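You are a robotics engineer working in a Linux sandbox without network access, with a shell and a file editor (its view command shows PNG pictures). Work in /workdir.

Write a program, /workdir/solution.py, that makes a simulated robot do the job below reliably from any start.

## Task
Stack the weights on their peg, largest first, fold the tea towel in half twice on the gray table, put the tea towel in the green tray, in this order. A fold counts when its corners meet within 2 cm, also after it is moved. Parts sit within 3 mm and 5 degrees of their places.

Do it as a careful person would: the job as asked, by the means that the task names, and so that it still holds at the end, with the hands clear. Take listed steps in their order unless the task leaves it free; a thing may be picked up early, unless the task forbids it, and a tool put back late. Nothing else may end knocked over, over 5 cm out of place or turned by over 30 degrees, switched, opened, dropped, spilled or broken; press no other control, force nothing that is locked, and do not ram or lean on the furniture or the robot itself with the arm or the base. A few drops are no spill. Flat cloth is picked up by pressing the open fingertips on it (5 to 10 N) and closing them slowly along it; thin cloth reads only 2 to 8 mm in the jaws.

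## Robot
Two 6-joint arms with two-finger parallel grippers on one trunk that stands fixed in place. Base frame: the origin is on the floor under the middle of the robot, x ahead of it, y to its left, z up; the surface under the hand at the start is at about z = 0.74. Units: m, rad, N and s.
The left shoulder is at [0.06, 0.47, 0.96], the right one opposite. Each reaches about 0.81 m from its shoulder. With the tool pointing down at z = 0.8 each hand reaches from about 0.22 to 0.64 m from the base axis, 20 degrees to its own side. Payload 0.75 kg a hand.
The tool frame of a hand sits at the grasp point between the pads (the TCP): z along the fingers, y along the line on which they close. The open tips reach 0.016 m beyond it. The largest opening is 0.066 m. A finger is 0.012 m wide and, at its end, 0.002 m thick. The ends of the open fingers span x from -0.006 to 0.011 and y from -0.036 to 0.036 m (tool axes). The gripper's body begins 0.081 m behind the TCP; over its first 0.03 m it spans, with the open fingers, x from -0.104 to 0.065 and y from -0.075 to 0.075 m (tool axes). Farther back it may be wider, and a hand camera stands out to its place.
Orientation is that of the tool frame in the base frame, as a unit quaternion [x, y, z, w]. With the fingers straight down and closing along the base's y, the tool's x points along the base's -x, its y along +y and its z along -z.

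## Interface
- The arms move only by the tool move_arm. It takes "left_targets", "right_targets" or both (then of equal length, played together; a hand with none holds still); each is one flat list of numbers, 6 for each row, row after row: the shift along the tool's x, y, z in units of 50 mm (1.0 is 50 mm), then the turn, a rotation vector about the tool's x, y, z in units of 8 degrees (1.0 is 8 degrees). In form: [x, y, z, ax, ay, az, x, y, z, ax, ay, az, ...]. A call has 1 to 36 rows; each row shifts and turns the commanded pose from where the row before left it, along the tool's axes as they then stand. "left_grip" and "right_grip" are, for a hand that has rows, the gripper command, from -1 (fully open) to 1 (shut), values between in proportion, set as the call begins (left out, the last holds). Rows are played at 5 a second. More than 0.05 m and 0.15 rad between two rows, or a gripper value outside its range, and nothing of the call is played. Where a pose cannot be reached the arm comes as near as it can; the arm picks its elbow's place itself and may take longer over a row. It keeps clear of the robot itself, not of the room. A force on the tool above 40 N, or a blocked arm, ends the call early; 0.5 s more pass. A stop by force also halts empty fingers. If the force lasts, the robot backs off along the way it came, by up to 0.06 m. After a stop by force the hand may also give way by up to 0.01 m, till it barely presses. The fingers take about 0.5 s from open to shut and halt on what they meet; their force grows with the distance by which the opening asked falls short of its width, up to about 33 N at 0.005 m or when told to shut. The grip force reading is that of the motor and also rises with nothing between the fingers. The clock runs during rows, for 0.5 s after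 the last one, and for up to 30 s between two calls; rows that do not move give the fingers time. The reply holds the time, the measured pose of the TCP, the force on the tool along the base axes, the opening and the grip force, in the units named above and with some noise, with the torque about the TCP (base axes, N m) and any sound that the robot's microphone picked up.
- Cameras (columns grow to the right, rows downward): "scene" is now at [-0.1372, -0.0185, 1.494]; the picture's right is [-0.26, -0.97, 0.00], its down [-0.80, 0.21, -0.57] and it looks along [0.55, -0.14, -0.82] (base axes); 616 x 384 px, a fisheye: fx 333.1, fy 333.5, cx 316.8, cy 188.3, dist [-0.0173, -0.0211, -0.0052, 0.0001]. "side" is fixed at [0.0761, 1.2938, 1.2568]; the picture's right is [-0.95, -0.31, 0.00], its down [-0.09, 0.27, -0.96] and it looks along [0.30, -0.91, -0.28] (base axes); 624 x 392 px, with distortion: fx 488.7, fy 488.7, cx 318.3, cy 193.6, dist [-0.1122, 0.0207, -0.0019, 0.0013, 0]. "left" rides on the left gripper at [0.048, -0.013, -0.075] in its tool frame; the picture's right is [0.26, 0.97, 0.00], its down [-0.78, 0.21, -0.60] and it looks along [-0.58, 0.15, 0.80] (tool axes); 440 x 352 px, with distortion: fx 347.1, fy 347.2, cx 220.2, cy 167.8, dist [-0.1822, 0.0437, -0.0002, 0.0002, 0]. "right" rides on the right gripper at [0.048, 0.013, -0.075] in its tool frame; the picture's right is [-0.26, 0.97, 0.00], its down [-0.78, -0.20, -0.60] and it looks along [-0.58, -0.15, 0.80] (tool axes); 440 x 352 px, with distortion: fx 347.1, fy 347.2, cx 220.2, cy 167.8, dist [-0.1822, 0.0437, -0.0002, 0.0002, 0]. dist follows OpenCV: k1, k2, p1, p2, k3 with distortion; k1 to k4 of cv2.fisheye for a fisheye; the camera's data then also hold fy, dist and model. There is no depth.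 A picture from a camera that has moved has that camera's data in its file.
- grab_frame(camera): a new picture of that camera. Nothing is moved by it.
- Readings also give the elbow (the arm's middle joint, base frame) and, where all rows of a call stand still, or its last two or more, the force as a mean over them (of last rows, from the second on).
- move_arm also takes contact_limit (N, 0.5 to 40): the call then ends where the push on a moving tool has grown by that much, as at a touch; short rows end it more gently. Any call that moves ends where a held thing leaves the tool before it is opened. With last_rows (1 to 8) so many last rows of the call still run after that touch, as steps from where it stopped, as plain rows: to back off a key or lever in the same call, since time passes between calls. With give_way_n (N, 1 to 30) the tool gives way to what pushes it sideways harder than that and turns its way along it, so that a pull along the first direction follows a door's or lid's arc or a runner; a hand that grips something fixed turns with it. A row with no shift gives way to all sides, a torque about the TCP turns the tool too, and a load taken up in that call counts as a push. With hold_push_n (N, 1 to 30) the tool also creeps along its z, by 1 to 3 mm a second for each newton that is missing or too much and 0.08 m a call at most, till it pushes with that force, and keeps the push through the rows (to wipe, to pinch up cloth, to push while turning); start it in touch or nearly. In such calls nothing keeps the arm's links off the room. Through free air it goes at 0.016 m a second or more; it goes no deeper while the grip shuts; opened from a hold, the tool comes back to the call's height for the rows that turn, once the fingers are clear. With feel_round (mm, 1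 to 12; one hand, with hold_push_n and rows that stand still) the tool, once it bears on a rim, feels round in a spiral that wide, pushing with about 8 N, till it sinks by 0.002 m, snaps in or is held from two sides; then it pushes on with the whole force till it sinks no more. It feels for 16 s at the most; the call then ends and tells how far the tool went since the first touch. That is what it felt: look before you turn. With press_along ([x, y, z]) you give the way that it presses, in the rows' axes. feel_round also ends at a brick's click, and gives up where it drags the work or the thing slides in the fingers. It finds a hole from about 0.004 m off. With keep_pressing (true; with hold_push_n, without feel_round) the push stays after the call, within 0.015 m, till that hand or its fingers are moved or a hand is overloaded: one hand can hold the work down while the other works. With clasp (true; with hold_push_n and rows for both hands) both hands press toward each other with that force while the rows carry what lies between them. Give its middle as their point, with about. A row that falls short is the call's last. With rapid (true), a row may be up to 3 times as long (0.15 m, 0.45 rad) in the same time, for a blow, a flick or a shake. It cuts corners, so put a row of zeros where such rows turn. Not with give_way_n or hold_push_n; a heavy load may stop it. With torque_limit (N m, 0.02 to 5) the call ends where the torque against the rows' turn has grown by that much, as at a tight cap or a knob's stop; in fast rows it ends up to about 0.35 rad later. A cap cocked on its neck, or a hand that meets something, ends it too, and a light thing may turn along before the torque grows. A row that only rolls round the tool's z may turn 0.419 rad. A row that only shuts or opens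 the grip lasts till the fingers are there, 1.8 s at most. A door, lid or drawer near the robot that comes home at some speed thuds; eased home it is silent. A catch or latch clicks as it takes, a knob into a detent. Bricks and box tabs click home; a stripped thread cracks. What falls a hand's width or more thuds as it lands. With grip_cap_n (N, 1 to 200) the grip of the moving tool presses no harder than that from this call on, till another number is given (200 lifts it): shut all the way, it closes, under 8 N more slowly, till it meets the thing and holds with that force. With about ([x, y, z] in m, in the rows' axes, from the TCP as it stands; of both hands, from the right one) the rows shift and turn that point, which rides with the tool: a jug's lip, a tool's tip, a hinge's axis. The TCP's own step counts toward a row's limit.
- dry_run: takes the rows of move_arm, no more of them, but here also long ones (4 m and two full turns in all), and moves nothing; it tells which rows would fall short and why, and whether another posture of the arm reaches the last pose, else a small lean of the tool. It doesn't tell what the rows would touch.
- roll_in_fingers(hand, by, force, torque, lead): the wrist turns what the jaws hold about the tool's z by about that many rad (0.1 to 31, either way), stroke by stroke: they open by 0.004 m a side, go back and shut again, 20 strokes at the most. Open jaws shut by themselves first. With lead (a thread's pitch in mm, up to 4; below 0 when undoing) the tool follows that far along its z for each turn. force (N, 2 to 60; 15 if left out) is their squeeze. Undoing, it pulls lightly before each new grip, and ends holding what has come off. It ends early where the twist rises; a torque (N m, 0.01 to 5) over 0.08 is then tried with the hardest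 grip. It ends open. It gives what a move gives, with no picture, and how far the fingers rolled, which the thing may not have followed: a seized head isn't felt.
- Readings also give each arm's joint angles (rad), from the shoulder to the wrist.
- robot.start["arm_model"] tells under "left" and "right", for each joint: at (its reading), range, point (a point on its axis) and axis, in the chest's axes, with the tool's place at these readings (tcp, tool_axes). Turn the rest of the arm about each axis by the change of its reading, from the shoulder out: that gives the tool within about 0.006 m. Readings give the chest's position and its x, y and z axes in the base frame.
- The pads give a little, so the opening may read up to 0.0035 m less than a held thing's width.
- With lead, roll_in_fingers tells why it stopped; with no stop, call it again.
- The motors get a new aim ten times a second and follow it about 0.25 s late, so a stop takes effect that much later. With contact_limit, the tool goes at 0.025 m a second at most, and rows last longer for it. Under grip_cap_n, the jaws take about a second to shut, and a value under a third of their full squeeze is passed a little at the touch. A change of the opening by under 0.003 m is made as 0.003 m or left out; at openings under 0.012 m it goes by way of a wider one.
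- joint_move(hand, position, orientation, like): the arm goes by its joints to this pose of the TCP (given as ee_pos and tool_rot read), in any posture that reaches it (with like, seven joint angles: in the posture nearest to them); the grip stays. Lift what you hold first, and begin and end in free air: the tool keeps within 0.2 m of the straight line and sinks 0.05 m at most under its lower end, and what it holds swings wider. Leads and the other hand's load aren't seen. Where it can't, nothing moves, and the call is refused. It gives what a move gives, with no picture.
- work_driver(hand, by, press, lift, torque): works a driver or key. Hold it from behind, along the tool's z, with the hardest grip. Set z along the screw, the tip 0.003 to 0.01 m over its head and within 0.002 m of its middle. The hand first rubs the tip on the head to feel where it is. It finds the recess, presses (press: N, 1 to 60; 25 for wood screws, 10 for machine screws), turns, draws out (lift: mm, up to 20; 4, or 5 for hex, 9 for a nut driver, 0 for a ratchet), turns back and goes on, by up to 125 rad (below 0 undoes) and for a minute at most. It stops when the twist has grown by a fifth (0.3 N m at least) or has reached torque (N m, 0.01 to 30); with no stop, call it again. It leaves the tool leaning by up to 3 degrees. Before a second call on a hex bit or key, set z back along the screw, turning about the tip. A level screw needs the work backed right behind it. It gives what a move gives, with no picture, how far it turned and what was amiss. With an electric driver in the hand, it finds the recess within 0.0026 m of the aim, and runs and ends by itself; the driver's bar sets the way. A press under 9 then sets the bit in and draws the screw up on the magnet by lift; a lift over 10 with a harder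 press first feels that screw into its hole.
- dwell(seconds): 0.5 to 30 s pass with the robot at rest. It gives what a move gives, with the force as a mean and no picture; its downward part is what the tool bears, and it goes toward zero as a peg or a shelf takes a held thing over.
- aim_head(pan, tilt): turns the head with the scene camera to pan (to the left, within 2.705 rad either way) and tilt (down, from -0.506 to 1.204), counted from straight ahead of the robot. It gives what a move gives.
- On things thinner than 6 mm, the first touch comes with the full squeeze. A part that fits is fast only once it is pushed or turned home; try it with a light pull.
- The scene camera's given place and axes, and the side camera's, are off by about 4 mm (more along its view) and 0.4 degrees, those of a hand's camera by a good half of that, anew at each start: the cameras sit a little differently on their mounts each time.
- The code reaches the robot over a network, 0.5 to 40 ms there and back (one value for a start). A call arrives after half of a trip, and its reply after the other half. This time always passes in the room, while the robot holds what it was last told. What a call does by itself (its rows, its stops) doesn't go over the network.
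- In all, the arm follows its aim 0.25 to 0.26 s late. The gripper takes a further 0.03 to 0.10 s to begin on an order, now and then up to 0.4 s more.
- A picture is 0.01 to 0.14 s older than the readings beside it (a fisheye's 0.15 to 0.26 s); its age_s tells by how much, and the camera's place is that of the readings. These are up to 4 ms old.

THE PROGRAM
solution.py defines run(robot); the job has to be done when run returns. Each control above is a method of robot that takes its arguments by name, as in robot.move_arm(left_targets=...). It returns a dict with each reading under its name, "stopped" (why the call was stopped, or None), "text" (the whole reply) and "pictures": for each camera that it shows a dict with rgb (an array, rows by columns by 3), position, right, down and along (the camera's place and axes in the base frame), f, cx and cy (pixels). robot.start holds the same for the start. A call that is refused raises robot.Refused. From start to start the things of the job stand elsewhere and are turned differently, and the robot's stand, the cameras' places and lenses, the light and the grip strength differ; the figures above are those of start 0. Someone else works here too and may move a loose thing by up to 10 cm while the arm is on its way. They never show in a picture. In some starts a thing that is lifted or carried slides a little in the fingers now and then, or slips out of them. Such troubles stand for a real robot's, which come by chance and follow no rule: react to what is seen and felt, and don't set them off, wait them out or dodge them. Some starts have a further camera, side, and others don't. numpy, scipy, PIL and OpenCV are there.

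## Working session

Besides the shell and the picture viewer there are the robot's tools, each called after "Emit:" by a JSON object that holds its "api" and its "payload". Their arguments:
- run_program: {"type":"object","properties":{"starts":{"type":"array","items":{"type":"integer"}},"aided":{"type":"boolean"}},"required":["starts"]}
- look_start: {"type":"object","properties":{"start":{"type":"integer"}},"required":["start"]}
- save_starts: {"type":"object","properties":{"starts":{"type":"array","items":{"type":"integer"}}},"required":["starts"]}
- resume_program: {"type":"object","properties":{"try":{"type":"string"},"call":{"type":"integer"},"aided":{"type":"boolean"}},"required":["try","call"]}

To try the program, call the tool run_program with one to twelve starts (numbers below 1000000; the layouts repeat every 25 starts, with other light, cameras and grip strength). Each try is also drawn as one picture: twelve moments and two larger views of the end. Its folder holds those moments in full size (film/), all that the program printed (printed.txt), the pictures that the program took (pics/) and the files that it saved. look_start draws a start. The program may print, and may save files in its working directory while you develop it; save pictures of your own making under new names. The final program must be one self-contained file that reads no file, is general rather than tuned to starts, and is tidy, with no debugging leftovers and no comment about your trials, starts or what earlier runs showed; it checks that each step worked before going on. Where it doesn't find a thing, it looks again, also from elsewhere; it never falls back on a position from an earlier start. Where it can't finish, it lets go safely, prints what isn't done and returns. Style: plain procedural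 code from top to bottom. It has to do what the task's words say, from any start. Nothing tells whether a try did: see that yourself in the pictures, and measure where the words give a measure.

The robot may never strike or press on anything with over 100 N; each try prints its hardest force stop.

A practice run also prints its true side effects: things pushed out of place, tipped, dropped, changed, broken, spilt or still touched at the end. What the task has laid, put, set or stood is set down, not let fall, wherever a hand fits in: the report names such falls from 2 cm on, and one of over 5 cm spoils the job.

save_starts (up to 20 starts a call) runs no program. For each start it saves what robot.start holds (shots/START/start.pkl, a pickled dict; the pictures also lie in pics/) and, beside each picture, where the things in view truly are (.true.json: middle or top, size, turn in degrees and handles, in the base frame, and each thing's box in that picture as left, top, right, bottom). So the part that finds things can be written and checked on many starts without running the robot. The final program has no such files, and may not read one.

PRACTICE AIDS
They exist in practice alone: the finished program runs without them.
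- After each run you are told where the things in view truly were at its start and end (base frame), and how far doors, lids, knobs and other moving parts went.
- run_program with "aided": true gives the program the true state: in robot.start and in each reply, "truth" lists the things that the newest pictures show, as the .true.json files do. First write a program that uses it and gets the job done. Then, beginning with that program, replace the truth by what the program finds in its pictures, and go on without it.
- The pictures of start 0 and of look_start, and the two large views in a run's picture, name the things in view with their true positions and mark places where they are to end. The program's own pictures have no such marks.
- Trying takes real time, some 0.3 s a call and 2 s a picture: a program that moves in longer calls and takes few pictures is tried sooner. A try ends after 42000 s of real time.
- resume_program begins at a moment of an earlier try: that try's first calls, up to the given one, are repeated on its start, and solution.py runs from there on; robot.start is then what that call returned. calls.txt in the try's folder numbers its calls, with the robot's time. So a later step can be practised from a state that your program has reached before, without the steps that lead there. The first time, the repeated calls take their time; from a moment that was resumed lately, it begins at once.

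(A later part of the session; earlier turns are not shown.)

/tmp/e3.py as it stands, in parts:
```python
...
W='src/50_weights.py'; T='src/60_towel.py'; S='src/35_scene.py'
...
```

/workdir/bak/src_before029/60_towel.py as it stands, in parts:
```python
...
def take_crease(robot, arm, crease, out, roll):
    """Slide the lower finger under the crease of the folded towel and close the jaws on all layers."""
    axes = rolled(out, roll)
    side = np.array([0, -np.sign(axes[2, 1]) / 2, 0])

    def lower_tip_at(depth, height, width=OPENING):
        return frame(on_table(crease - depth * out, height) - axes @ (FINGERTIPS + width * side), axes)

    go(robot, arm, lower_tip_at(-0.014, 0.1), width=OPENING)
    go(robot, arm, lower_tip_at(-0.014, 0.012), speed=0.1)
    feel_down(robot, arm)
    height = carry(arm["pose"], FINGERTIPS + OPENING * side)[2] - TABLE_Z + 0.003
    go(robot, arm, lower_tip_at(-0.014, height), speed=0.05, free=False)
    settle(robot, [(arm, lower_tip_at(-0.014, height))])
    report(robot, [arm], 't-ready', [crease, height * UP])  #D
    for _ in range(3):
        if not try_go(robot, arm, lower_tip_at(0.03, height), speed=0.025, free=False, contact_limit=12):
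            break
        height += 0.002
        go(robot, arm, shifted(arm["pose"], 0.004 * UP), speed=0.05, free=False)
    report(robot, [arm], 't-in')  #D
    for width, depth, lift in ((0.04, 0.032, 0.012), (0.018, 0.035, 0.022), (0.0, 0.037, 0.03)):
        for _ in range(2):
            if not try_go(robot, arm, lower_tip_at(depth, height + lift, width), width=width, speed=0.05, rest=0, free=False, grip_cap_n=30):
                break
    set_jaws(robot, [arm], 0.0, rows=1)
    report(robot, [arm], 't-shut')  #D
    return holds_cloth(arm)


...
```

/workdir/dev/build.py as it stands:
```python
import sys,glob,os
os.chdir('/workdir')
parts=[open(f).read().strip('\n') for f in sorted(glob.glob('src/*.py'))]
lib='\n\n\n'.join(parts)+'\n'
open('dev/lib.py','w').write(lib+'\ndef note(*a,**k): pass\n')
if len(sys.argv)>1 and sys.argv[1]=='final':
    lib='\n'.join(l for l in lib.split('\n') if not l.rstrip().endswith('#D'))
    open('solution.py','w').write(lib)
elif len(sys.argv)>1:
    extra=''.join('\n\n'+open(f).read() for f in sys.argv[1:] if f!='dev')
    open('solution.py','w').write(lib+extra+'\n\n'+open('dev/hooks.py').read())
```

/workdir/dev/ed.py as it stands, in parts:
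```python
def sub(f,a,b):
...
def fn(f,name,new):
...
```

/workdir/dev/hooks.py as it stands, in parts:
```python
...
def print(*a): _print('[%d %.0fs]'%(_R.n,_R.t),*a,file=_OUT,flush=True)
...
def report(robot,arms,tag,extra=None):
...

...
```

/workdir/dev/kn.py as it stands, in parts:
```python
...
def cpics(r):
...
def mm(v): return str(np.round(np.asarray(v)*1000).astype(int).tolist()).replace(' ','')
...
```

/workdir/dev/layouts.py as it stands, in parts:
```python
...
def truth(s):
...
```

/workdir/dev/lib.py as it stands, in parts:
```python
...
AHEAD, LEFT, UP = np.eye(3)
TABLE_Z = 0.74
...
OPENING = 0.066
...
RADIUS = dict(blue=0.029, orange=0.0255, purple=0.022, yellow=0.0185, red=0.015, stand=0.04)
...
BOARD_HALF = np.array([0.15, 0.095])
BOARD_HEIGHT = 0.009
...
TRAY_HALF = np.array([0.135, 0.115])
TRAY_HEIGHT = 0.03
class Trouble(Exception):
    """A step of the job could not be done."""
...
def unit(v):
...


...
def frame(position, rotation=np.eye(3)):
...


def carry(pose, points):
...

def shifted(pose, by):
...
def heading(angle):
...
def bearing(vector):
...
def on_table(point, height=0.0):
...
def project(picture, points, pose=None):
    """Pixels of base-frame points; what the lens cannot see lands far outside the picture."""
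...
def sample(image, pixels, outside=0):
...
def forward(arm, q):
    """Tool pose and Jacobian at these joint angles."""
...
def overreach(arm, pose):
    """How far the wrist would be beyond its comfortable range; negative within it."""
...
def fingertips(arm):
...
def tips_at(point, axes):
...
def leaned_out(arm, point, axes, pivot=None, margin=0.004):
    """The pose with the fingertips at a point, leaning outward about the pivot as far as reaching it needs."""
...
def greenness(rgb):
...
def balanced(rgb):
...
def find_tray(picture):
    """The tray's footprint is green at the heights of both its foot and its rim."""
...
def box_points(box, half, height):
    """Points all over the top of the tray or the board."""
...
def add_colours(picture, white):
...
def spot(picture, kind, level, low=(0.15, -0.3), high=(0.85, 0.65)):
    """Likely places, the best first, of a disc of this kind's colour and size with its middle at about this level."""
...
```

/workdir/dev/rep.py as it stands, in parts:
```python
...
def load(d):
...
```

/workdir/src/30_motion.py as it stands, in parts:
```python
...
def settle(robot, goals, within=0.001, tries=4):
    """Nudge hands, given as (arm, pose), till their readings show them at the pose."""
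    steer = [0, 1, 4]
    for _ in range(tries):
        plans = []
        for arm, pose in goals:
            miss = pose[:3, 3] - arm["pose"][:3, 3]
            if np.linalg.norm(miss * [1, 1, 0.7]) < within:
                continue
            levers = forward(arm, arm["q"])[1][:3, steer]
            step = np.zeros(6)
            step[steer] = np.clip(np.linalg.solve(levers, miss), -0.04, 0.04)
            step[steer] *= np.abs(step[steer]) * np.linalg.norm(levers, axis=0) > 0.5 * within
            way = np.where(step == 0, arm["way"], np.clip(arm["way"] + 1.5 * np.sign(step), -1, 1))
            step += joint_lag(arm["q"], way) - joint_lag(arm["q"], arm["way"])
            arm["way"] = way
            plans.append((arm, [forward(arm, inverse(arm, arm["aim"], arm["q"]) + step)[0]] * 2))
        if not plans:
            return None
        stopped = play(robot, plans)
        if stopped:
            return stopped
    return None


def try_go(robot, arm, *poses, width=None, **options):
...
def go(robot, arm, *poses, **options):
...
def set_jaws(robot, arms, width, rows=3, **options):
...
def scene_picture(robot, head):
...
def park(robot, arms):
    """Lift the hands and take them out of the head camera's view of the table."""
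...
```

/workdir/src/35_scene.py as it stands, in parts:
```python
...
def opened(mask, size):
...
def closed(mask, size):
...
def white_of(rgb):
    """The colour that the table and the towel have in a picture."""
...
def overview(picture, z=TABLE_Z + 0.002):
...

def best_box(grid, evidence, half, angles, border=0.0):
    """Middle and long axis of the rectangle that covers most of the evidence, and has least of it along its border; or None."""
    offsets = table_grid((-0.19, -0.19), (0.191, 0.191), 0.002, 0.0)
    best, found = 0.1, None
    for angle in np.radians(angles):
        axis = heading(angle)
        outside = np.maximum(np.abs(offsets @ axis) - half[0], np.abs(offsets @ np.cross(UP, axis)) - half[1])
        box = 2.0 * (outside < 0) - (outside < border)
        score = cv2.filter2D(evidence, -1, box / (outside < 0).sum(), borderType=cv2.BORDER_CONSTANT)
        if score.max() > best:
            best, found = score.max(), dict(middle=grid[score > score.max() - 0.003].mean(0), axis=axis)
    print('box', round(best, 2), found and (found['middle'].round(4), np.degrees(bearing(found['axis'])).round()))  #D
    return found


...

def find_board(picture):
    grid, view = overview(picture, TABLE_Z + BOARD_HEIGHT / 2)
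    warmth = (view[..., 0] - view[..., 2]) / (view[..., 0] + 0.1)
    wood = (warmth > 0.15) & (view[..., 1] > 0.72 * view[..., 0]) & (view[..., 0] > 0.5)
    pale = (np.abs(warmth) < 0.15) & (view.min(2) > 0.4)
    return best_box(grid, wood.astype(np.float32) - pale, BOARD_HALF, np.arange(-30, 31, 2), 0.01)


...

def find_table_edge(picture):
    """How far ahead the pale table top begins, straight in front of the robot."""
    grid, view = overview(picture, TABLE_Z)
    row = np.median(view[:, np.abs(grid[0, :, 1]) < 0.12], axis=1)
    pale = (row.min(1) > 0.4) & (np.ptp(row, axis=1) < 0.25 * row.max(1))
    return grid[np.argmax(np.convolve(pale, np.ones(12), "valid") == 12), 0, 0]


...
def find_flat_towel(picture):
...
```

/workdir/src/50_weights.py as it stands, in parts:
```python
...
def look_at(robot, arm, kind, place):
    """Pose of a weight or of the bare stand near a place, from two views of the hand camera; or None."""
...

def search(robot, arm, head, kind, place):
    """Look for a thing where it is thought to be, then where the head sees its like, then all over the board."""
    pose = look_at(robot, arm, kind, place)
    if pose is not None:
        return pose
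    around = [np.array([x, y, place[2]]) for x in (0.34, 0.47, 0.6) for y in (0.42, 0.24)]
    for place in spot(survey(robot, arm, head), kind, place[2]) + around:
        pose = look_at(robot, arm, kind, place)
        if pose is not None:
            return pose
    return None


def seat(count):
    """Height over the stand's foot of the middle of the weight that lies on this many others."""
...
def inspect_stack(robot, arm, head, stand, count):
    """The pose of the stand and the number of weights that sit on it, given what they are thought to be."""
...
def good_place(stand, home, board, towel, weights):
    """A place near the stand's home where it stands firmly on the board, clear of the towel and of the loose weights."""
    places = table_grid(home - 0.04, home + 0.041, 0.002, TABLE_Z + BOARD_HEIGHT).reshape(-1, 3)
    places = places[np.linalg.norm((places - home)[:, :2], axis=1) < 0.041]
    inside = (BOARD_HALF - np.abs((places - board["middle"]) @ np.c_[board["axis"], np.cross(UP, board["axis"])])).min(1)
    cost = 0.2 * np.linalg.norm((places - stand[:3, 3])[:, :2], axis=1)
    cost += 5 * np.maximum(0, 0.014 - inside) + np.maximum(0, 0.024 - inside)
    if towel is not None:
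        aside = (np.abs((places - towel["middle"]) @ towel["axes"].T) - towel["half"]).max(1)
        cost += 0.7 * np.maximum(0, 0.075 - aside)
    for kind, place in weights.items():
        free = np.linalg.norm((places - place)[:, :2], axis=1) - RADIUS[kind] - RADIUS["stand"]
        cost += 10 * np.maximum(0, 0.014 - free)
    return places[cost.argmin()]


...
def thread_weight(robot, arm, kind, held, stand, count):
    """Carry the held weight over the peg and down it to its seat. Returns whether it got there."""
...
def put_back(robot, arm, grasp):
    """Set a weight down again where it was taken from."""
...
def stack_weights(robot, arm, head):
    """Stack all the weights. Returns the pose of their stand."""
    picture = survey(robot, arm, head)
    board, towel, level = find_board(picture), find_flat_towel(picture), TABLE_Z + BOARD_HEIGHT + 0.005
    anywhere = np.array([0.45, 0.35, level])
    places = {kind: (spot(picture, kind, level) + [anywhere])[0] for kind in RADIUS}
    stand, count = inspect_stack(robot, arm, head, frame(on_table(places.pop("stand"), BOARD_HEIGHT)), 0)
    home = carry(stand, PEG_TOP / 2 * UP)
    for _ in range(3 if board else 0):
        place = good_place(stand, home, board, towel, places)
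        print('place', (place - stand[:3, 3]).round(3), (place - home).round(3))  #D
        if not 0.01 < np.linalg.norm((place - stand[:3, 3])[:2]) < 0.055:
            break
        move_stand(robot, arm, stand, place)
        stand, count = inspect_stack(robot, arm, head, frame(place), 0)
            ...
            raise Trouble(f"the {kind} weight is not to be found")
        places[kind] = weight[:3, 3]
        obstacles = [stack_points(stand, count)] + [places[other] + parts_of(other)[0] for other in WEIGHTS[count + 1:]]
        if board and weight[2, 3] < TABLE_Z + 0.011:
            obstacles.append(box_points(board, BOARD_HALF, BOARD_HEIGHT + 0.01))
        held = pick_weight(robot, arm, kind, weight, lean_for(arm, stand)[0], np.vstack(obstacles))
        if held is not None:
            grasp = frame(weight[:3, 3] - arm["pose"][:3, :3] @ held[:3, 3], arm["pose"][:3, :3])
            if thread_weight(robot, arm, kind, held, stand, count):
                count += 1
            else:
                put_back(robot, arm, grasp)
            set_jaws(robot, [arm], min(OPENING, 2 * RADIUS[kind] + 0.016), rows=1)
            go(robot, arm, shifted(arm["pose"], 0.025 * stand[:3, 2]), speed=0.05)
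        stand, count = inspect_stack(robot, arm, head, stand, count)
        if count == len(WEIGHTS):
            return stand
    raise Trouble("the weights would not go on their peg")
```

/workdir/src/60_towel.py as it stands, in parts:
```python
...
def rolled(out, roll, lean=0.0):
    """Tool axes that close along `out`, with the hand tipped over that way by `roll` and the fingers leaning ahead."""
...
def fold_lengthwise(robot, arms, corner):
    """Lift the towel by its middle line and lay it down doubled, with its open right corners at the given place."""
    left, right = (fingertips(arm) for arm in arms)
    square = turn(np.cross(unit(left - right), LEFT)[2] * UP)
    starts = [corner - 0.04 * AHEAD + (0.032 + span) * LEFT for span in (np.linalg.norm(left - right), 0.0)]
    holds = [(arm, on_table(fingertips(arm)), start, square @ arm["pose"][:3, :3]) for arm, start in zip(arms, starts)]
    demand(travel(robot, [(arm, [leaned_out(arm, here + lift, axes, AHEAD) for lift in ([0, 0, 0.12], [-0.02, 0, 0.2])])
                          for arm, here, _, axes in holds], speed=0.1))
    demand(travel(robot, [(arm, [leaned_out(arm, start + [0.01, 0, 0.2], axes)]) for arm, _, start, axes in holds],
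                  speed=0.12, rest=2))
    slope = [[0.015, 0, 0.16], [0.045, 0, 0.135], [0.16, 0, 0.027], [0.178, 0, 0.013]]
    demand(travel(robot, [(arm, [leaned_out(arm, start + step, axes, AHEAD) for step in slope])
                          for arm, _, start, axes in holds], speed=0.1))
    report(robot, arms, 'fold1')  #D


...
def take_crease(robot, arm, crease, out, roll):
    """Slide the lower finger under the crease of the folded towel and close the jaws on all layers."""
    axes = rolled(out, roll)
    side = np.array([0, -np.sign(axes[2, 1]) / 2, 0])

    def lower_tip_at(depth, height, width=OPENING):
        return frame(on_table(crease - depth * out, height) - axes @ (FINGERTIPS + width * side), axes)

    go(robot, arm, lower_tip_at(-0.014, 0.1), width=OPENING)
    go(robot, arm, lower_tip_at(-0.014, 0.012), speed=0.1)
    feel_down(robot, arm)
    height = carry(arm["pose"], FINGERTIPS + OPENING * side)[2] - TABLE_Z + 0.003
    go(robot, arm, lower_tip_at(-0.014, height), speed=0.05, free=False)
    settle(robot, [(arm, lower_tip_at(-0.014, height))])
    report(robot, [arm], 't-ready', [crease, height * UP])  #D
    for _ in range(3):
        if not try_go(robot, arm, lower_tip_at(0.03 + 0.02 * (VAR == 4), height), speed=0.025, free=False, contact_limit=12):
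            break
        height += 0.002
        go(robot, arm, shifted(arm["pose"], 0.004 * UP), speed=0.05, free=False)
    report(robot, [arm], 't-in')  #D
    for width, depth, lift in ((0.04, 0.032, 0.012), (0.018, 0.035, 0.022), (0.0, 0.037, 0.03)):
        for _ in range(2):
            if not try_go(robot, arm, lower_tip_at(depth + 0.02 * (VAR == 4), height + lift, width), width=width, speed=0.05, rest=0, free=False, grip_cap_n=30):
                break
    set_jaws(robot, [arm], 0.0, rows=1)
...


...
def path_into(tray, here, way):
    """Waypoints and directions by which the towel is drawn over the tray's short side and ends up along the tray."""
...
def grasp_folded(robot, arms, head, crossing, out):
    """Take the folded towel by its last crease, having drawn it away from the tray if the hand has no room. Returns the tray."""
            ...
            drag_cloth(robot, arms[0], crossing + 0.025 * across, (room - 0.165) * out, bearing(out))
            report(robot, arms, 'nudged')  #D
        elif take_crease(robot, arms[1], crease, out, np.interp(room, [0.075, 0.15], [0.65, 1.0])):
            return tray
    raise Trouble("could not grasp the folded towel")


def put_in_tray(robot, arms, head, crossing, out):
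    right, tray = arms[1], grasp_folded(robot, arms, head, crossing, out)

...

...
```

```bash
cd /workdir/dev; python3 t_moved.py 007,008,009,010,011,012,013,014,015,016,017,018,019,020,021,027 | sed 's/np.float64//g' | grep -v linen; ls ../runs | grep -E '^02[6-9]' | tr '\n' ' '; grep -l 'left the tool' ../runs/0{28,29,30}*/out.txt | tr '\n' ' '; python3 wsum.py 030 | cut -c1-250 | head -40
```

```text
007_start13 peg stand 40 41 [ 0.041 -0.09   0.   ] dist before 0.142 during [(0.093)]
013_start7 green tray 6 7 [ 0.014 -0.004  0.   ] dist before 0.217 during [(0.127)]
013_start7 green tray 7 8 [ 0.026 -0.009  0.   ] dist before 0.14 during [(0.139)]
016_start7 green tray 79 80 [ 0.03  -0.102  0.   ] dist before 0.066 during [(0.12)]
017_start7 green tray 15 16 [ 0.016 -0.005  0.   ] dist before 0.219 during [(0.162)]
017_start7 green tray 16 17 [ 0.019 -0.01   0.   ] dist before 0.173 during [(0.17)]
019_start7 green tray 80 81 [-0.005 -0.06   0.   ] dist before 0.139 during [(0.139)]
019_start7 green tray 83 84 [-0.043 -0.067  0.   ] dist before 0.146 during [(0.15)]
019_start7 green tray 86 87 [-0.006  0.043  0.224] dist before 0.153 during [(0.301)]
019_start7 green tray 91 92 [ 0.092  0.038 -0.028] dist before 0.107 during [(0.157)]
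019_start7 green tray 96 97 [-0.005 -0.186 -0.142] dist before 0.15 during [(0.164)]
019_start7 green tray 101 102 [ 0.007 -0.055 -0.05 ] dist before 0.159 during [(0.126)]
027_start0 weights board 40 41 [ 0.002 -0.02   0.   ] dist before 0.114 during [(0.12)]
026_start0 026_start13 026_start2 026_start8 026_start9 027_start0 027_start15 027_start2 027_start7 028_start8 029_start1 029_start11 029_start12 029_start14 029_start16 029_start17 029_start18 029_start22 029_start23 029_start3 029_start4 029_start6 ../runs/029_start12/out.txt ../runs/029_start14/out.txt ../runs/029_start18/out.txt ../runs/029_start4/out.txt ../runs/029_start6/out.txt ../runs/030_start45/out.txt ../runs/030_start49/out.txt == 030_start26
48 peg[0,0,0]t1 moved
66 peg[-1,40,1]t1 blu[-1,0,2]p9 in[0,1,84] seat[-1,0,20]
104 peg[-2,41,0]t0 ora[-1,0,1]p9 SLID[-2,0,1,2,-19,0] in[-1,-1,83] seat[0,-1,33]
136 peg[-2,40,0]t0 pur[-4,0,2]p16 in[0,0,85] seat[0,1,48]
174 peg[-3,41,1]t0 yel[-3,0,2]p8 in[0,-1,84] seat[0,0,62]
211 peg[-4,42,1]t1 red[0,0,2]p10 in[1,-1,84] seat[1,1,78]
250 peg[-4,42,1]t1 STOP@342(nd): the force on the tool changed) STOP@344(nd): the force on the tool changed) STOP@346(nd): the force on the tool changed)
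== 030_start27
48 peg[0,0,0]t10 moved
66 peg[-33,-2,1]t0 blu[1,0,2]p15 in[1,1,84] seat[1,1,21]
107 peg[-33,-2,2]t0 ora[-2,0,2]p8 in[1,-1,84] seat[-1,0,33]
148 peg[-32,-2,1]t0 pur[-1,0,1]p10 in[0,-1,82] seat[0,-1,47]
186 peg[-33,-2,2]t1 yel[-1,0,2]p9 in[0,0,84] seat[0,-1,62]
227 peg[-33,-1,2]t1 red[1,0,2]p9 in[0,0,83] seat[1,0,75] STOP@253(d): the force on the tool changed )
265 peg[-32,-2,2]t1
== 030_start32
48 peg[0,0,0]t11 moved
66 peg[-35,-1,2]t0 blu[-1,0,1]p9 in[0,0,84] seat[-1,0,18]
102 peg[-35,-2,2]t0 ora[-1,0,1]p9 in[-1,0,83] seat[-1,0,33]
141 peg[-35,-1,2]t0 pur[0,0,1]p8 in[0,1,84] seat[0,0,48]
178 peg[-34,-1,2]t1 yel[-1,1,1]p18 in[0,0,84] seat[0,-1,62]
214 peg[-35,-2,2]t0 red[-2,0,2]p9 in[0,1,84] seat[0,0,76]
252 peg[-35,-1,3]t0
== 030_start33
48 peg[0,0,0]t8 moved
65 peg[-2,34,2]t1 blu[-3,0,1]p19 SLID[-1,0,2,2,-21,0] in[-1,0,83] seat[-1,2,20]
102 peg[-3,36,3]t0 ora[-1,0,0]p8 SLID[0,0,1,-7,-7,1] in[1,0,86] seat[0,0,36]
142 peg[-4,35,3]t0 pur[-2,1,1]p16 in[1,1,84] seat[0,0,47]
182 peg[-5,35,2]t0 yel[-2,0,2]p8 in[0,0,82] seat[0,0,61]
218 peg[-6,37,3]t1 red[0,0,1]p10 in[1,-1,84] seat[1,0,75]
257 peg[-6,36,3]t1
== 030_start34
48 peg[0,0,0]t0 moved
66 peg[41,1,-1]t0 blu[1,0,2]p9 in[0,-1,84] seat[0,0,19]
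107 peg[41,1,-1]t0 ora[0,0,1]p8 in[0,0,84] seat[0,-1,34]
143 peg[41,1,-1]t0 pur[1,0,2]p9 in[1,0,83] seat[0,-1,48]
176 peg[40,0,-1]t1 yel[-2,0,4]p16 in[1,0,85] seat[1,0,61]
216 peg[39,1,-1]t1 red[-1,0,3]p11 in[1,1,84] seat[1,1,76]
253 peg[39,0,-1]t1
```

```bash
cd /workdir/dev; for d in ../runs/0{29,30}_start*; do echo -n "${d##*_start}: "; grep -m1 '] box' $d/out.txt | sed 's/.*box//; s/array//; s/np.float64//' | tr '\n' ' '; grep '] place' $d/out.txt | sed 's/.*place//; s/\] \[.*/]/' | tr '\n' ' '; grep '## peg stand' $d/out.txt | sed 's/.*tilt//' | sed -n '1p;$p' | tr '\n' ' '; echo; done; cat layouts.py; python3 - <<'E'
import sys; sys.path.insert(0,'/workdir/dev')
from layouts import *
import numpy as np
for s in range(25):
    T=truth(s); b=np.array(T['weights board']['centre']); W=np.array([t['centre'] for n,t in T.items() if 'pattern' in n or 'stand' in n])
    print(s,b[:2],T['weights board']['yaw'],(W.mean(0)-b)[:2].round(3),((W.max(0)+W.min(0))/2-b)[:2].round(3),(np.array(T['peg stand']['centre'])-b)[:2].round(3),T['peg stand']['tilt'])
E
```

```text
1:  0.94 (([0.4607, 0.3967, 0.7445]), (0.0))  [0.    0.04  0.001]  [0.001 0.    0.001]  0/0  1/0 
11:  0.96 (([0.398 , 0.4   , 0.7445]), (0.0))  [0.   0.03 0.  ]  [ 0.    -0.001  0.   ]  0/0  0/0 
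12:  0.87 (([0.493 , 0.4   , 0.7445]), (2.0))  [-0.026  0.002 -0.002]  [-0.     0.003 -0.003]  10/11  1/0 
14:  0.94 (([0.467 , 0.347 , 0.7445]), (0.0))  [-0.024  0.022  0.002]  [0.001 0.003 0.001]  12/12  2/0 
16:  0.95 (([0.4607, 0.3473, 0.7445]), (0.0))  [-0.025  0.     0.001]  [-0.     0.001  0.   ]  12/12  1/0 
17:  0.96 (([0.4573, 0.3467, 0.7445]), (0.0))  [-0.032 -0.     0.002]  [-0.    -0.001 -0.   ]  10/10  1/0 
18:  0.95 (([0.459 , 0.345 , 0.7445]), (0.0))  [-0.025  0.    -0.002]  [-0.001  0.    -0.003]  12/12  1/0 
22:  0.88 (([0.689 , 0.604 , 0.7445]), (0.0))  [0.    0.04  0.002]  [-0.     0.001  0.003]  0/0  1/0 
23:  0.93 (([0.454 , 0.346 , 0.7445]), (2.0))  [-0.006  0.033  0.004]  [-0.    -0.003  0.003]  9/9  0/0 
3:  0.89 (([0.471 , 0.336 , 0.7445]), (4.0))  [-0.024  0.001  0.001]  [-0.    -0.001  0.001]  12/13  1/0 
4:  0.88 (([0.474 , 0.286 , 0.7445]), (0.0))  [-0.006 -0.    -0.003]  1/0  1/0 
6:  0.9 (([0.448 , 0.39  , 0.7445]), (2.0))  [-0.027  0.023  0.003]  [ 0.002 -0.     0.001]  9/10  1/0 
26:  0.95 (([0.459 , 0.398 , 0.7445]), (0.0))  [ 0.    0.04 -0.  ]  [-0.001 -0.    -0.001]  1/0  1/0 
27:  0.95 (([0.503 , 0.338 , 0.7445]), (-2.0))  [-0.032 -0.     0.002]  [ 0.001 -0.001  0.001]  10/11  1/0 
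32:  0.9 (([0.449 , 0.434 , 0.7445]), (2.0))  [-0.032  0.     0.003]  [ 0.003 -0.001  0.001]  11/11  0/0 
33:  0.99 (([0.464 , 0.398 , 0.7445]), (0.0))  [-0.003  0.033  0.002]  [-0.001 -0.001 -0.   ]  8/8  1/0 
34:  0.91 (([0.642 , 0.604 , 0.7445]), (0.0))  [0.04  0.    0.001]  [-0.    -0.001  0.001]  0/0  1/0 
38:  0.85 (([0.419 , 0.234 , 0.7445]), (-2.0))  [-0.001  0.    -0.003]  1/0  2/0 
40:  0.89 (([0.422 , 0.342 , 0.7445]), (-2.0))  [-0.     0.032  0.001]  [ 0.001 -0.003  0.   ]  9/9  1/0 
43:  0.95 (([0.46  , 0.348 , 0.7445]), (0.0))  [-0.023 -0.    -0.001]  [ 0.001 -0.001 -0.002]  12/12  0/0 
44:  0.88 (([0.476 , 0.39  , 0.7445]), (-4.0))  [-0.006  0.002  0.001]  0/0  1/0 
45:  0.9 (([0.463 , 0.348 , 0.7445]), (0.0))  [-0.017 -0.     0.002]  [0.002 0.    0.001]  13/12  1/0 
46:  0.94 (([0.465 , 0.344 , 0.7445]), (-2.0))  [-0.022  0.034  0.001]  [0.002 0.    0.001]  0/0  1/0 
49:  0.91 (([0.8158, 0.5579, 0.7445]), (26.0))  [ 0.038  0.014 -0.001]  [0.002 0.004 0.003]  0/0  9/8 
import json,glob,numpy as np
def truth(s):
    T={}
    for f in glob.glob(f'/workdir/shots/{s}/pics/*.true.json'):
        d=json.load(open(f)); d=d if isinstance(d,list) else d.get('things',d)
        for t in d: T[t['name']]=t
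    return T
if __name__=='__main__':
    T=truth(0)
    for k,v in T.items(): print(k,{a:b for a,b in v.items() if a!='box'})
0 [0.442 0.338] 91.0 [0.03  0.014] [0.01  0.015] [ 0.15  -0.055] 0
1 [0.452 0.395] 90.0 [0.024 0.004] [-0.005 -0.005] [ 0.128 -0.093] 0
2 [0.503 0.338] 88.0 [-0.008  0.014] [ 0.003 -0.011] [0.169 0.031] 11
3 [0.469 0.336] 94.0 [-0.031 -0.002] [-0.001  0.003] [ 0.161 -0.001] 13Traceback (most recent call last):
  File "<stdin>", line 5, in <module>
KeyError: 'weights board'
```

```bash
cd /workdir/dev; cat ed.py; cat > t_board.py <<'E'
import sys,glob
from kn import *
import kn
def old(picture): return lib.find_board(picture)
for d in sorted(glob.glob('/workdir/runs/029_start*')+glob.glob('/workdir/runs/030_start*')):
    r=d[14:]; f=f'/tmp/sv_{r}.pkl'
    try: p=pickle.load(open(f,'rb'))
    except Exception:
        arms,P,tags=cpics(r); p=[p for p in P if p['hand']=='scene' and p['call']<=40][-1]; pickle.dump(p,open(f,'wb'))
    lib.print=lambda *a:0
    p=add_colours(p,white_of(p['rgb'])); level=TABLE_Z+.014
    pl=np.array([(spot(p,k,level)+[np.array([.45,.35,level])])[0] for k in RADIUS])
    T=p['T']; tr=np.array([T['peg stand' if k=='stand' else k+' pattern weight']['centre'] for k in RADIUS])
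    b=np.array(T['weights board']['centre']) if 'weights board' in T else np.zeros(3)
    B=lib.find_board(p,pl.mean(0))
    print(r,'spot err',mm(np.linalg.norm((pl-tr)[:,:2],axis=1)),'mean',mm((pl.mean(0)-b)[:2]),'board',mm((B['middle']-b)[:2]),round(np.degrees(bearing(B['axis']))),T.get('weights board',{}).get('yaw'))
E
python3 - <<'E'
from ed import *
sub('35_scene.py','def best_box(grid, evidence, half, angles, border=0.0):','def best_box(grid, evidence, half, angles, border=0.0, allowed=True):')
sub('35_scene.py',"score = cv2.filter2D(evidence, -1, box","score = allowed * cv2.filter2D(evidence, -1, box")
sub('35_scene.py',"def find_board(picture):","def find_board(picture, near):")
sub('35_scene.py',"np.arange(-30, 31, 2), 0.01)","np.arange(-30, 31, 2), 0.01,\n                    np.linalg.norm(grid - near, axis=2) < 0.11)")
sub('50_weights.py',"""    board, towel, level = find_board(picture), find_flat_towel(picture), TABLE_Z + BOARD_HEIGHT + 0.005
""","""    level = TABLE_Z + BOARD_HEIGHT + 0.005
""")
sub('50_weights.py',"""    stand, count = inspect_stack(robot, arm, head, frame(on_table(places.pop""","""    board, towel = find_board(picture, np.mean(list(places.values()), axis=0)), find_flat_towel(picture)
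    stand, count = inspect_stack(robot, arm, head, frame(on_table(places.pop""")
E
cd ..; python3 dev/build.py; cd dev; python3 t_board.py
```

```text
def sub(f,a,b):
    f='/workdir/'+f; s=open(f).read(); assert s.count(a)==1,(f,s.count(a),a); open(f,'w').write(s.replace(a,b))
def fn(f,name,new):
    "replace a whole top-level function"
    import re
    f='/workdir/'+f; s=open(f).read(); m=re.search(r'^def %s\(.*?(?=\n\n\n|\Z)'%name,s,re.S|re.M); assert m,(f,name)
    s=s[:m.start()]+new.strip('\n')+s[m.end():] if new else s[:m.start()]+s[m.end():].lstrip('\n')
    open(f,'w').write(s.rstrip('\n')+'\n')Traceback (most recent call last):
  File "<stdin>", line 2, in <module>
  File "/workdir/dev/ed.py", line 2, in sub
    f='/workdir/'+f; s=open(f).read(); assert s.count(a)==1,(f,s.count(a),a); open(f,'w').write(s.replace(a,b))
                       ~~~~^^^
FileNotFoundError: [Errno 2] No such file or directory: '/workdir/35_scene.py'
Traceback (most recent call last):
  File "/workdir/dev/t_board.py", line 15, in <module>
    B=lib.find_board(p,pl.mean(0))
TypeError: find_board() takes 1 positional argument but 2 were given
```

```bash
cd /workdir/dev; python3 - <<'E'
from ed import *
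sub('src/35_scene.py','def best_box(grid, evidence, half, angles, border=0.0):','def best_box(grid, evidence, half, angles, border=0.0, allowed=True):')
sub('src/35_scene.py',"score = cv2.filter2D(evidence, -1, box","score = allowed * cv2.filter2D(evidence, -1, box")
sub('src/35_scene.py',"def find_board(picture):","def find_board(picture, near):")
sub('src/35_scene.py',"np.arange(-30, 31, 2), 0.01)","np.arange(-30, 31, 2), 0.01,\n                    np.linalg.norm(grid - near, axis=2) < 0.11)")
sub('src/50_weights.py',"""    board, towel, level = find_board(picture), find_flat_towel(picture), TABLE_Z + BOARD_HEIGHT + 0.005
""","""    level = TABLE_Z + BOARD_HEIGHT + 0.005
""")
sub('src/50_weights.py',"""    stand, count = inspect_stack(robot, arm, head, frame(on_table(places.pop""","""    board, towel = find_board(picture, np.mean(list(places.values()), axis=0)), find_flat_towel(picture)
    stand, count = inspect_stack(robot, arm, head, frame(on_table(places.pop""")
E
cd ..; python3 dev/build.py; cd dev; python3 t_board.py
```

```text
029_start1 spot err [12,6,4,13,10,6] mean [32,5] board [9,2] 0 90.0
029_start11 spot err [7,4,11,9,5,4] mean [29,-6] board [-4,5] 0 90.0
029_start12 spot err [7,5,23,6,4,6] mean [-20,-49] board [10,7] 2 92.0
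029_start14 spot err [5,4,15,5,3,15] mean [27,18] board [-1,1] 0 90.0
029_start16 spot err [6,6,1,10,8,7] mean [-22,-11] board [9,2] 0 90.0
029_start17 spot err [1,1,16,9,1,14] mean [-46,-1] board [5,2] 0 90.0
029_start18 spot err [1,3,3,6,6,14] mean [-31,-20] board [5,0] 0 90.0
029_start22 spot err [4,1,1,6,6,4] mean [-11,-9] board [6,1] 0 90.0
029_start23 spot err [4,1,3,4,4,7] mean [-18,-9] board [2,1] 2 90.0
029_start3 spot err [4,1,8,2,5,15] mean [-31,-2] board [2,0] 4 94.0
029_start4 spot err [6,6,4,13,13,4] mean [11,9] board [6,1] 0 90.0
029_start6 spot err [5,4,4,12,8,9] mean [32,-7] board [4,-1] 2 91.0
030_start26 spot err [12,6,5,11,9,6] mean [31,7] board [7,3] 0 90.0
030_start27 spot err [2,1,13,5,2,18] mean [-9,15] board [0,0] -2 88.0
030_start32 spot err [6,4,13,6,4,14] mean [24,-5] board [3,-4] 2 92.0
030_start33 spot err [11,6,6,12,11,5] mean [-14,-49] board [12,3] 0 90.0
030_start34 spot err [2,8,4,5,4,8] mean [6,-21] board [-6,-3] 2 90.0
030_start38 spot err [8,5,8,6,3,2] mean [-6,11] board [6,0] -2 87.0
030_start40 spot err [4,2,2,8,5,6] mean [-45,-19] board [3,-2] -2 89.0
030_start43 spot err [4,1,2,8,5,11] mean [-31,-18] board [6,3] 0 90.0
030_start44 spot err [4,5,13,13,10,5] mean [37,0] board [4,2] -4 86.0
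030_start45 spot err [8,8,6,17,10,10] mean [-21,-3] board [11,3] 0 90.0
030_start46 spot err [7,307,13,3,5,2] mean [9,-21] board [0,2] -2 88.0
030_start49 spot err [4,3,13,3,6,1] mean [-11,-13] board [4,1] 0 89.0
```

```bash
cd /workdir/dev; cat > t_tray2.py <<'E'
import sys,glob
from kn import *
for d in sorted(sum((glob.glob(f'/workdir/runs/{r}_start*') for r in sys.argv[1].split(',')),[])):
    r=d[14:]; f=f'/tmp/tg_{r}.pkl'
    try: tags=pickle.load(open(f,'rb'))
    except Exception:
        arms,P,tags=cpics(r); pickle.dump(tags,open(f,'wb'))
    lib.print=lambda *a:0
    if 'tray' not in tags: continue
    out=[r]; ref=lib.find_tray(tags['flat']['scene']); tr=tags['flat']['scene']['T']['green tray']
    out.append('ref'+mm((ref['middle']-tr['centre'])[:2]))
    for t in('t-shut','t-gate','t-end'):
        if t not in tags: continue
        s=lib.find_tray(tags[t]['scene']); out.append(t+(mm((s['middle']-ref['middle'])[:2])+'%d'%np.degrees(bearing(s['axis'])-bearing(ref['axis'])) if s else ' None'))
    p=tags['tray']['scene']; g=greenness(balanced(p['rgb']))
    pts=box_points(ref,TRAY_HALF-.004,TRAY_HEIGHT-.004); loc=np.abs((pts-ref['middle'])@np.c_[ref['axis'],np.cross(UP,ref['axis'])]); rim=(loc-TRAY_HALF).max(1)>-.009
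    gr=sample(g,project(p,pts[None]))[0]>.15
    C=np.array(tags['tray']['T']['corners']); ax=heading(np.radians(tr['yaw'])); cl=(C-tr['centre'])@np.c_[ax,np.cross(UP,ax)]
    print(*out,'rim',gr[rim].mean().round(2),'in',gr[~rim].mean().round(2),'ext',mm(cl.min(0)),mm(cl.max(0)),'z',mm(tags['tray']['C'][:,2].max()))
E
python3 t_tray2.py 029,030
```

```text
029_start11 ref[1,1] t-shut[1,1]0 t-gate[27,-10]-87 rim 0.99 in 0.34 ext [-124,-81] [113,88] z 752
029_start12 ref[3,-1] t-shut[-2,0]0 t-gate None rim 0.86 in 0.27 ext [-104,-93] [130,110] z 749
029_start14 ref[4,-1] t-shut[-4,0]0 t-gate[27,-4]-87 rim 0.99 in 0.33 ext [-107,-73] [128,98] z 751
029_start16 ref[5,1] t-shut[-3,-2]0 t-gate[1,-3]0 rim 0.97 in 0.3 ext [-115,-84] [112,88] z 751
029_start17 ref[5,-1] t-shut[-4,1]0 t-gate[0,-3]-3 rim 0.97 in 0.36 ext [-113,-90] [117,89] z 749
029_start23 ref[6,1] t-shut[-2,-2]3 t-gate[27,-7]-89 rim 0.95 in 0.31 ext [-118,-72] [116,87] z 751
029_start3 ref[-2,-1] t-shut[-3,-2]0 t-gate[25,-11]-90 rim 0.92 in 0.33 ext [-115,-88] [116,95] z 749
029_start4 ref[3,-3] t-shut[0,3]0 t-gate[21,-16]-92 rim 1.0 in 0.29 ext [-112,-92] [124,91] z 752
030_start26 ref[2,-1] t-shut[0,0]-2 t-gate[2,-4]-2 t-end None rim 1.0 in 0.37 ext [-104,-80] [119,92] z 752
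030_start27 ref[-5,4] t-shut[-6,-2]0 t-gate[20,-24]90 t-end None rim 0.98 in 0.31 ext [-116,-85] [130,98] z 751
030_start32 ref[8,3] t-shut[-1,1]0 t-gate[-1,-3]-3 t-end None rim 0.96 in 0.35 ext [-130,-92] [117,101] z 750
030_start33 ref[-3,-3] t-shut[-4,-2]0 t-gate[28,-9]-90 t-end None rim 0.98 in 0.32 ext [-116,-93] [130,92] z 752
030_start34 ref[8,-3] t-shut[-2,-1]0 t-gate[28,-7]-89 t-end None rim 0.97 in 0.32 ext [-106,-85] [130,90] z 751
030_start38 ref[1,-3] t-shut[2,1]0 t-gate[4,-5]0 t-end None rim 0.99 in 0.37 ext [-108,-80] [123,105] z 751
030_start40 ref[0,-1] t-shut[2,1]0 t-gate[2,-1]0 t-end None rim 0.93 in 0.32 ext [-120,-71] [113,87] z 750
030_start43 ref[0,-2] t-shut[-1,0]2 t-gate[1,-2]0 t-end None rim 0.98 in 0.35 ext [-94,-79] [132,93] z 751
030_start44 ref[4,-4] t-shut[-1,0]0 t-gate[1,-4]-3 t-end None rim 0.99 in 0.4 ext [-122,-84] [116,96] z 751
030_start45 ref[-3,0] t-shut[-4,0]0 t-gate[1,-4]-2 t-end None rim 0.99 in 0.31 ext [-97,-81] [131,89] z 751
030_start46 ref[7,-4] t-shut[-2,-1]3 t-gate[0,-2]0 t-end None rim 0.99 in 0.3 ext [-114,-88] [130,96] z 751
```

```bash
cd /workdir/dev; python3 - <<'E'
from ed import *
fn('src/35_scene.py','find_tray','''
def find_tray(picture, before=None):
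    """The tray's footprint is green at the heights of both its foot and its rim. If it was seen before, it may be partly covered."""
    grid, foot = overview(picture, TABLE_Z)
    rim = overview(picture, TABLE_Z + TRAY_HEIGHT)[1]
    green = opened(closed(greenness(foot) > 0.15, 3) & closed(greenness(rim) > 0.15, 3), 7).astype(np.float32)
    pale = np.any([(view.min(2) > 0.35) & (greenness(view) < 0.15) for view in (foot, rim)], axis=0)
    if before is None:
        return best_box(grid, green - pale, TRAY_HALF, np.arange(-180, 0, 3))
    return best_box(grid, 5 * green - np.float32(0.3) * pale, TRAY_HALF, np.degrees(bearing(before["axis"])) + np.arange(-24, 25, 3))
''')
E
cd ..; python3 dev/build.py; cd dev; sed -i "s/for t in('t-shut','t-gate','t-end'):/for t in('t-shut','t-gate','t-end','tray'):/; s/s=lib.find_tray(tags\[t\]\['scene'\])/s=lib.find_tray(tags[t]['scene'],ref)/" t_tray2.py; python3 t_tray2.py 029,030 | sed 's/ rim.*//'
```

```text
029_start11 ref[1,1] t-shut[0,1]0 t-gate[2,1]3 tray[1,1]0
029_start12 ref[3,-1] t-shut[0,0]0 t-gate[-10,-41]-3 tray[1,1]0
029_start14 ref[4,-1] t-shut[-1,1]0 t-gate[0,1]3 tray[-1,0]0
029_start16 ref[5,1] t-shut[-1,0]0 t-gate[-1,-2]3 tray[-1,-1]0
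029_start17 ref[5,-1] t-shut[-1,1]0 t-gate[1,0]0 tray[0,1]0
029_start23 ref[6,1] t-shut[1,-2]3 t-gate[1,-2]0 tray[-1,-1]0
029_start3 ref[-2,-1] t-shut[-1,-1]0 t-gate[1,0]0 tray[0,0]0
029_start4 ref[3,-3] t-shut[2,0]0 t-gate[2,0]0 tray[1,2]0
030_start26 ref[2,-1] t-shut[2,-1]0 t-gate[1,-4]-3 t-end[1,0]0 tray[1,0]0
030_start27 ref[-5,4] t-shut[-3,0]0 t-gate[-3,-19]0 t-end[0,0]0 tray[-1,1]0
030_start32 ref[8,3] t-shut[0,0]0 t-gate[-1,-3]-3 t-end[-2,-2]-3 tray[0,-1]-3
030_start33 ref[-3,-3] t-shut[-2,0]0 t-gate[1,-2]0 t-end[0,1]0 tray[0,0]0
030_start34 ref[8,-3] t-shut[0,0]0 t-gate[2,-2]0 t-end[0,0]0 tray[0,1]0
030_start38 ref[1,-3] t-shut[1,0]0 t-gate[1,0]0 t-end[0,1]0 tray[0,1]0
030_start40 ref[0,-1] t-shut[0,0]0 t-gate[3,-1]0 t-end[-1,-1]0 tray[0,-1]0
030_start43 ref[0,-2] t-shut[2,0]0 t-gate[1,-2]0 t-end[0,0]0 tray[0,0]0
030_start44 ref[4,-4] t-shut[0,0]0 t-gate[2,-5]-3 t-end[1,-2]0 tray[2,-1]0
030_start45 ref[-3,0] t-shut[-2,0]0 t-gate[0,-5]-3 t-end[0,0]0 tray[1,1]0
030_start46 ref[7,-4] t-shut[0,-2]3 t-gate[1,-1]0 t-end[-1,0]0 tray[-1,0]0
```

```bash
cd /workdir/dev; python3 - <<'E'
from ed import *
T='src/60_towel.py'
sub('src/30_motion.py',"np.clip(np.linalg.solve(levers, miss), -0.04, 0.04)","np.clip(np.linalg.lstsq(levers, miss, rcond=0.08)[0], -0.04, 0.04)")
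sub('src/50_weights.py','''            if thread_weight(robot, arm, kind, held, stand, count):
                count += 1
            else:
                put_back(robot, arm, grasp)
            set_jaws(robot, [arm], min(OPENING, 2 * RADIUS[kind] + 0.016), rows=1)
            go(robot, arm, shifted(arm["pose"], 0.025 * stand[:3, 2]), speed=0.05)
''','''            threaded = thread_weight(robot, arm, kind, held, stand, count)
            if not threaded:
                put_back(robot, arm, grasp)
            set_jaws(robot, [arm], min(OPENING, 2 * RADIUS[kind] + 0.016), rows=1)
            go(robot, arm, shifted(arm["pose"], 0.025 * stand[:3, 2]), speed=0.05)
            if threaded or lies_at(robot, arm, kind, carry(stand, seat(count) * UP)):
                count += 1
''')
sub('src/50_weights.py','''def search(robot''','''def lies_at(robot, arm, kind, place):
    pose = look_at(robot, arm, kind, place)
    return pose is not None and np.linalg.norm(pose[:3, 3] - place) < 0.008


def search(robot''')
sub(T,"start + [0.01, 0, 0.2], axes)]) for arm, _, start, axes in holds],\n                  speed=0.12, rest=2))\n    slope = [[0.015, 0, 0.16], [0.045, 0, 0.135], ","start + [-0.015, 0, 0.2], axes)]) for arm, _, start, axes in holds],\n                  speed=0.12, rest=2))\n    report(robot, arms, 'hang', [fingertips(arm) for arm in arms])  #D\n    slope = [[-0.015, 0, 0.157], [0.01, 0, 0.14], [0.058, 0, 0.13], ")
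sub(T,'''    for _ in range(3):
        if not try_go(robot, arm, lower_tip_at(0.03 + 0.02 * (VAR == 4), height), speed=0.025, free=False, contact_limit=12):
            break
''','''    for _ in range(3):
        strokes = [shifted(lower_tip_at(depth, height), sway * np.cross(UP, out)) for depth, sway in SWAY]
        if not try_go(robot, arm, *strokes, speed=0.025, free=False, contact_limit=12):
            break
''')
sub(T,'''    go(robot, arm, lower_tip_at(-0.014, 0.1), width=OPENING)
''','''    SWAY = {1: ((0.004, 0.01), (0.013, -0.01), (0.021, 0.01), (0.028, -0.01), (0.03, 0.01), (0.03, 0.0)),
            2: ((-0.008, -0.045), (0.026, -0.012), (0.03, 0.005), (0.03, 0.0)), 3: ((0.03, 0.0),)}[VAR]
    go(robot, arm, lower_tip_at(-0.014, 0.1), width=OPENING)
''')
sub(T,"lower_tip_at(depth + 0.02 * (VAR == 4), height + lift, width)","lower_tip_at(depth, height + lift, width)")
sub(T,'''            report(robot, arms, 'nudged')  #D
''','''            crossing = crossing + 0.7 * (room - 0.165) * out
            report(robot, arms, 'nudged')  #D
''')
sub(T,'''            return tray
    raise Trouble("could not grasp''','''            return find_tray(scene_picture(robot, head), tray) or tray
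    raise Trouble("could not grasp''')
fn(T,'put_in_tray','''
def lies_in_tray(picture, tray):
    """Whether the tray's middle is covered and its rim is bare."""
    tray = find_tray(picture, tray) or tray
    points = box_points(tray, TRAY_HALF - 0.004, TRAY_HEIGHT - 0.004)
    green, depth = sample(greenness(balanced(picture["rgb"])), project(picture, points[None]))[0] > 0.15, depth_in(tray, TRAY_HALF, points)
    print('in tray', green[depth < 0.009].mean(), green[depth > 0.05].mean())  #D
    return green[depth < 0.009].mean() > 0.8 and green[depth > 0.05].mean() < 0.3


def put_in_tray(robot, arms, head, crossing, out):
    """Draw the folded towel by its crease over the tray's rim, low and briskly so that its layers keep together."""
    right, tray = arms[1], grasp_folded(robot, arms, head, crossing, out)

    def hold(point, height, way, roll):
        while roll > 0.1 and overreach(right, tips_at(on_table(point, height), rolled(way, roll))) > -0.01:
            roll -= 0.05
        return leaned_out(right, on_table(point, height), rolled(way, roll))

    here, out = on_table(fingertips(right)), -heading(bearing(right["pose"][:3, 2]))
    (gate, inside, end), ways = path_into(tray, here, out)
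    way = ways[2]
    go(robot, right, hold(here + 0.03 * unit(gate - here), 0.06, out, 0.7), hold(gate, 0.065, ways[0], 0.7),
       hold(inside, 0.07, ways[1], 0.7), hold(end - 0.003 * way, 0.06, way, 0.6), speed=0.24)
    report(robot, [right], 't-end', [gate, inside, end, *ways])  #D
    seen = find_tray(scene_picture(robot, head), tray) or tray
    if np.linalg.norm(seen["middle"] - tray["middle"]) > 0.025:
        lifted, tray, way = hold(end - 0.15 * way, 0.26, way, 0.2), seen, seen["axis"]
        end = tray["middle"] + 0.085 * way
        go(robot, right, lifted, *[hold(end - back * way, height, way, 0.2) for back, height in ((0.2, 0.26), (0.19, 0.21), (0.0, 0.06))], speed=0.1)
    go(robot, right, hold(end - 0.11 * way, 0.15, way, 0.2), speed=0.08)  #D
    report(robot, [right], 't-high')  #D
    go(robot, right, hold(end - 0.02 * way, 0.06, way, 0.4), speed=0.08)  #D
    go(robot, right, hold(end, 0.03, way, 0.3), hold(end, 0.017, way, 0.2), speed=0.08)
    report(robot, [right], 't-down')  #D
    set_jaws(robot, [right], 0.03, rows=1)
    go(robot, right, hold(end + 0.005 * way, 0.035, way, 0.2), hold(end + 0.01 * way, 0.1, way, 0.2), speed=0.08)
    park(robot, arms)
    report(robot, [right], 'tray')  #D
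    if not lies_in_tray(scene_picture(robot, head), tray):
        raise Trouble("the towel does not lie within the tray")
''')
sub('src/35_scene.py','''def find_table_edge''','''def depth_in(box, half, points):
    """How far these points lie inside the outline of the tray or the board."""
    return (half - np.abs((points - box["middle"]) @ np.c_[box["axis"], np.cross(UP, box["axis"])])).min(1)


def find_table_edge''')
sub('src/50_weights.py','''(BOARD_HALF - np.abs((places - board["middle"]) @ np.c_[board["axis"], np.cross(UP, board["axis"])])).min(1)''','depth_in(board, BOARD_HALF, places)')
E
cd ..; python3 dev/build.py; cd dev; cat fake.py | head -50; python3 - <<'E'
from kn import *
import glob
for f in sorted(glob.glob('/tmp/tg_03*')):
    tags=pickle.load(open(f,'rb'))
    if 'tray' not in tags: continue
    sv=lambda a:(lambda s:round(s[2]/s[0],3))(np.linalg.svd(forward(a,a['q'])[1][:3,[0,1,4]])[1])
    lib.print=print if 0 else (lambda *a:a[0]=='in tray' and print(np.round(a[1:],2),end=' '))
    print(f[8:-4],lib.lies_in_tray(tags['tray']['scene'],lib.find_tray(tags['flat']['scene'])),[sv(tags[t]['arms'][1]) for t in('down','t-ready')])
a=tags['down']['arms'][1] if 'down' in tags else pickle.load(open('/tmp/tg_030_start40.pkl','rb'))['down']['arms'][1]
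a['q']=np.array([0.67,0.62,2.17,2.11,0.77,-1.22]); print(sv(a))
E
```

```text
# kinematic stand-in for the robot: perfect tracking, table contact; checks joint margins
from kn import *
class Fake:
    Refused=Exception
    def __init__(s,start):
        s.start=start; s.A={h:make_arm(s,h) for h in('left','right')}; s.W={'left':.066,'right':.066}; s.t=0; s.n=0; s.thick=.002; s.truth={t['name']:t for t in start.get('truth',[])}
    def reply(s):
        r={'stopped':None}
        for h,a in s.A.items():
            p=forward(a,a['q'])[0]
            r.update({h+'_ee_pos':p[:3,3],h+'_tool_rot':Rotation.from_matrix(p[:3,:3]).as_quat(),h+'_joint angles':np.insert(a['q'],2,0),h+'_width':max(s.W[h],s.thick),h+'_grasp_force':0,h+'_ft_force':[0,0,13*(p[2,3]<.762)]})
        return r
    def move_arm(s,**k):
        s.n+=1
        for h,a in s.A.items():
            if h+'_targets' not in k: continue
            rows=np.reshape(k[h+'_targets'],(-1,6)); worst=0; sing=9
            for r in rows:
                a['aim']=a['aim']@frame(r[:3]*.05,turn(r[3:]*np.radians(8))); q0=a['q']; a['q']=inverse(a,a['aim'],a['q'])
                worst=max(worst,np.abs(gap(forward(a,a['q'])[0],a['aim'])).max()); sing=min(sing,abs(a['q'][4]))
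            if worst>.002 or sing<.2 or abs(a['q'][5])>3: print('  !!',s.n,h,round(worst,3),round(sing,2),a['q'].round(2))
            if h+'_grip' in k: s.W[h]=.033*(1-k[h+'_grip'])
        s.t+=len(rows)/5+.5
        return s.reply()
    def grab_frame(s,camera):
        p=dict(s.start['pictures'][camera])
        if camera in s.A:
            a=s.A[camera]; m=forward(a,a['q'])[0]@a['given_mount']; p.update(position=m[:3,3],right=m[:3,0],down=m[:3,1],along=m[:3,2])
        elif hasattr(s,'scene'): p=dict(s.scene)
        return {'pictures':{camera:p}}
[1.   0.07] 030_start26 True [np.float64(0.342), np.float64(0.069)]
[0.98 0.06] 030_start27 True [np.float64(0.345), np.float64(0.154)]
[0.95 0.07] 030_start32 True [np.float64(0.336), np.float64(0.082)]
[0.98 0.06] 030_start33 True [np.float64(0.344), np.float64(0.059)]
[0.97 0.05] 030_start34 True [np.float64(0.356), np.float64(0.105)]
[0.99 0.14] 030_start38 True [np.float64(0.346), np.float64(0.186)]
[0.92 0.05] 030_start40 True [np.float64(0.331), np.float64(0.029)]
[0.98 0.09] 030_start43 True [np.float64(0.33), np.float64(0.04)]
[0.99 0.12] 030_start44 True [np.float64(0.342), np.float64(0.107)]
[0.99 0.05] 030_start45 True [np.float64(0.345), np.float64(0.089)]
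[1.   0.03] 030_start46 True [np.float64(0.336), np.float64(0.066)]
0.016
```

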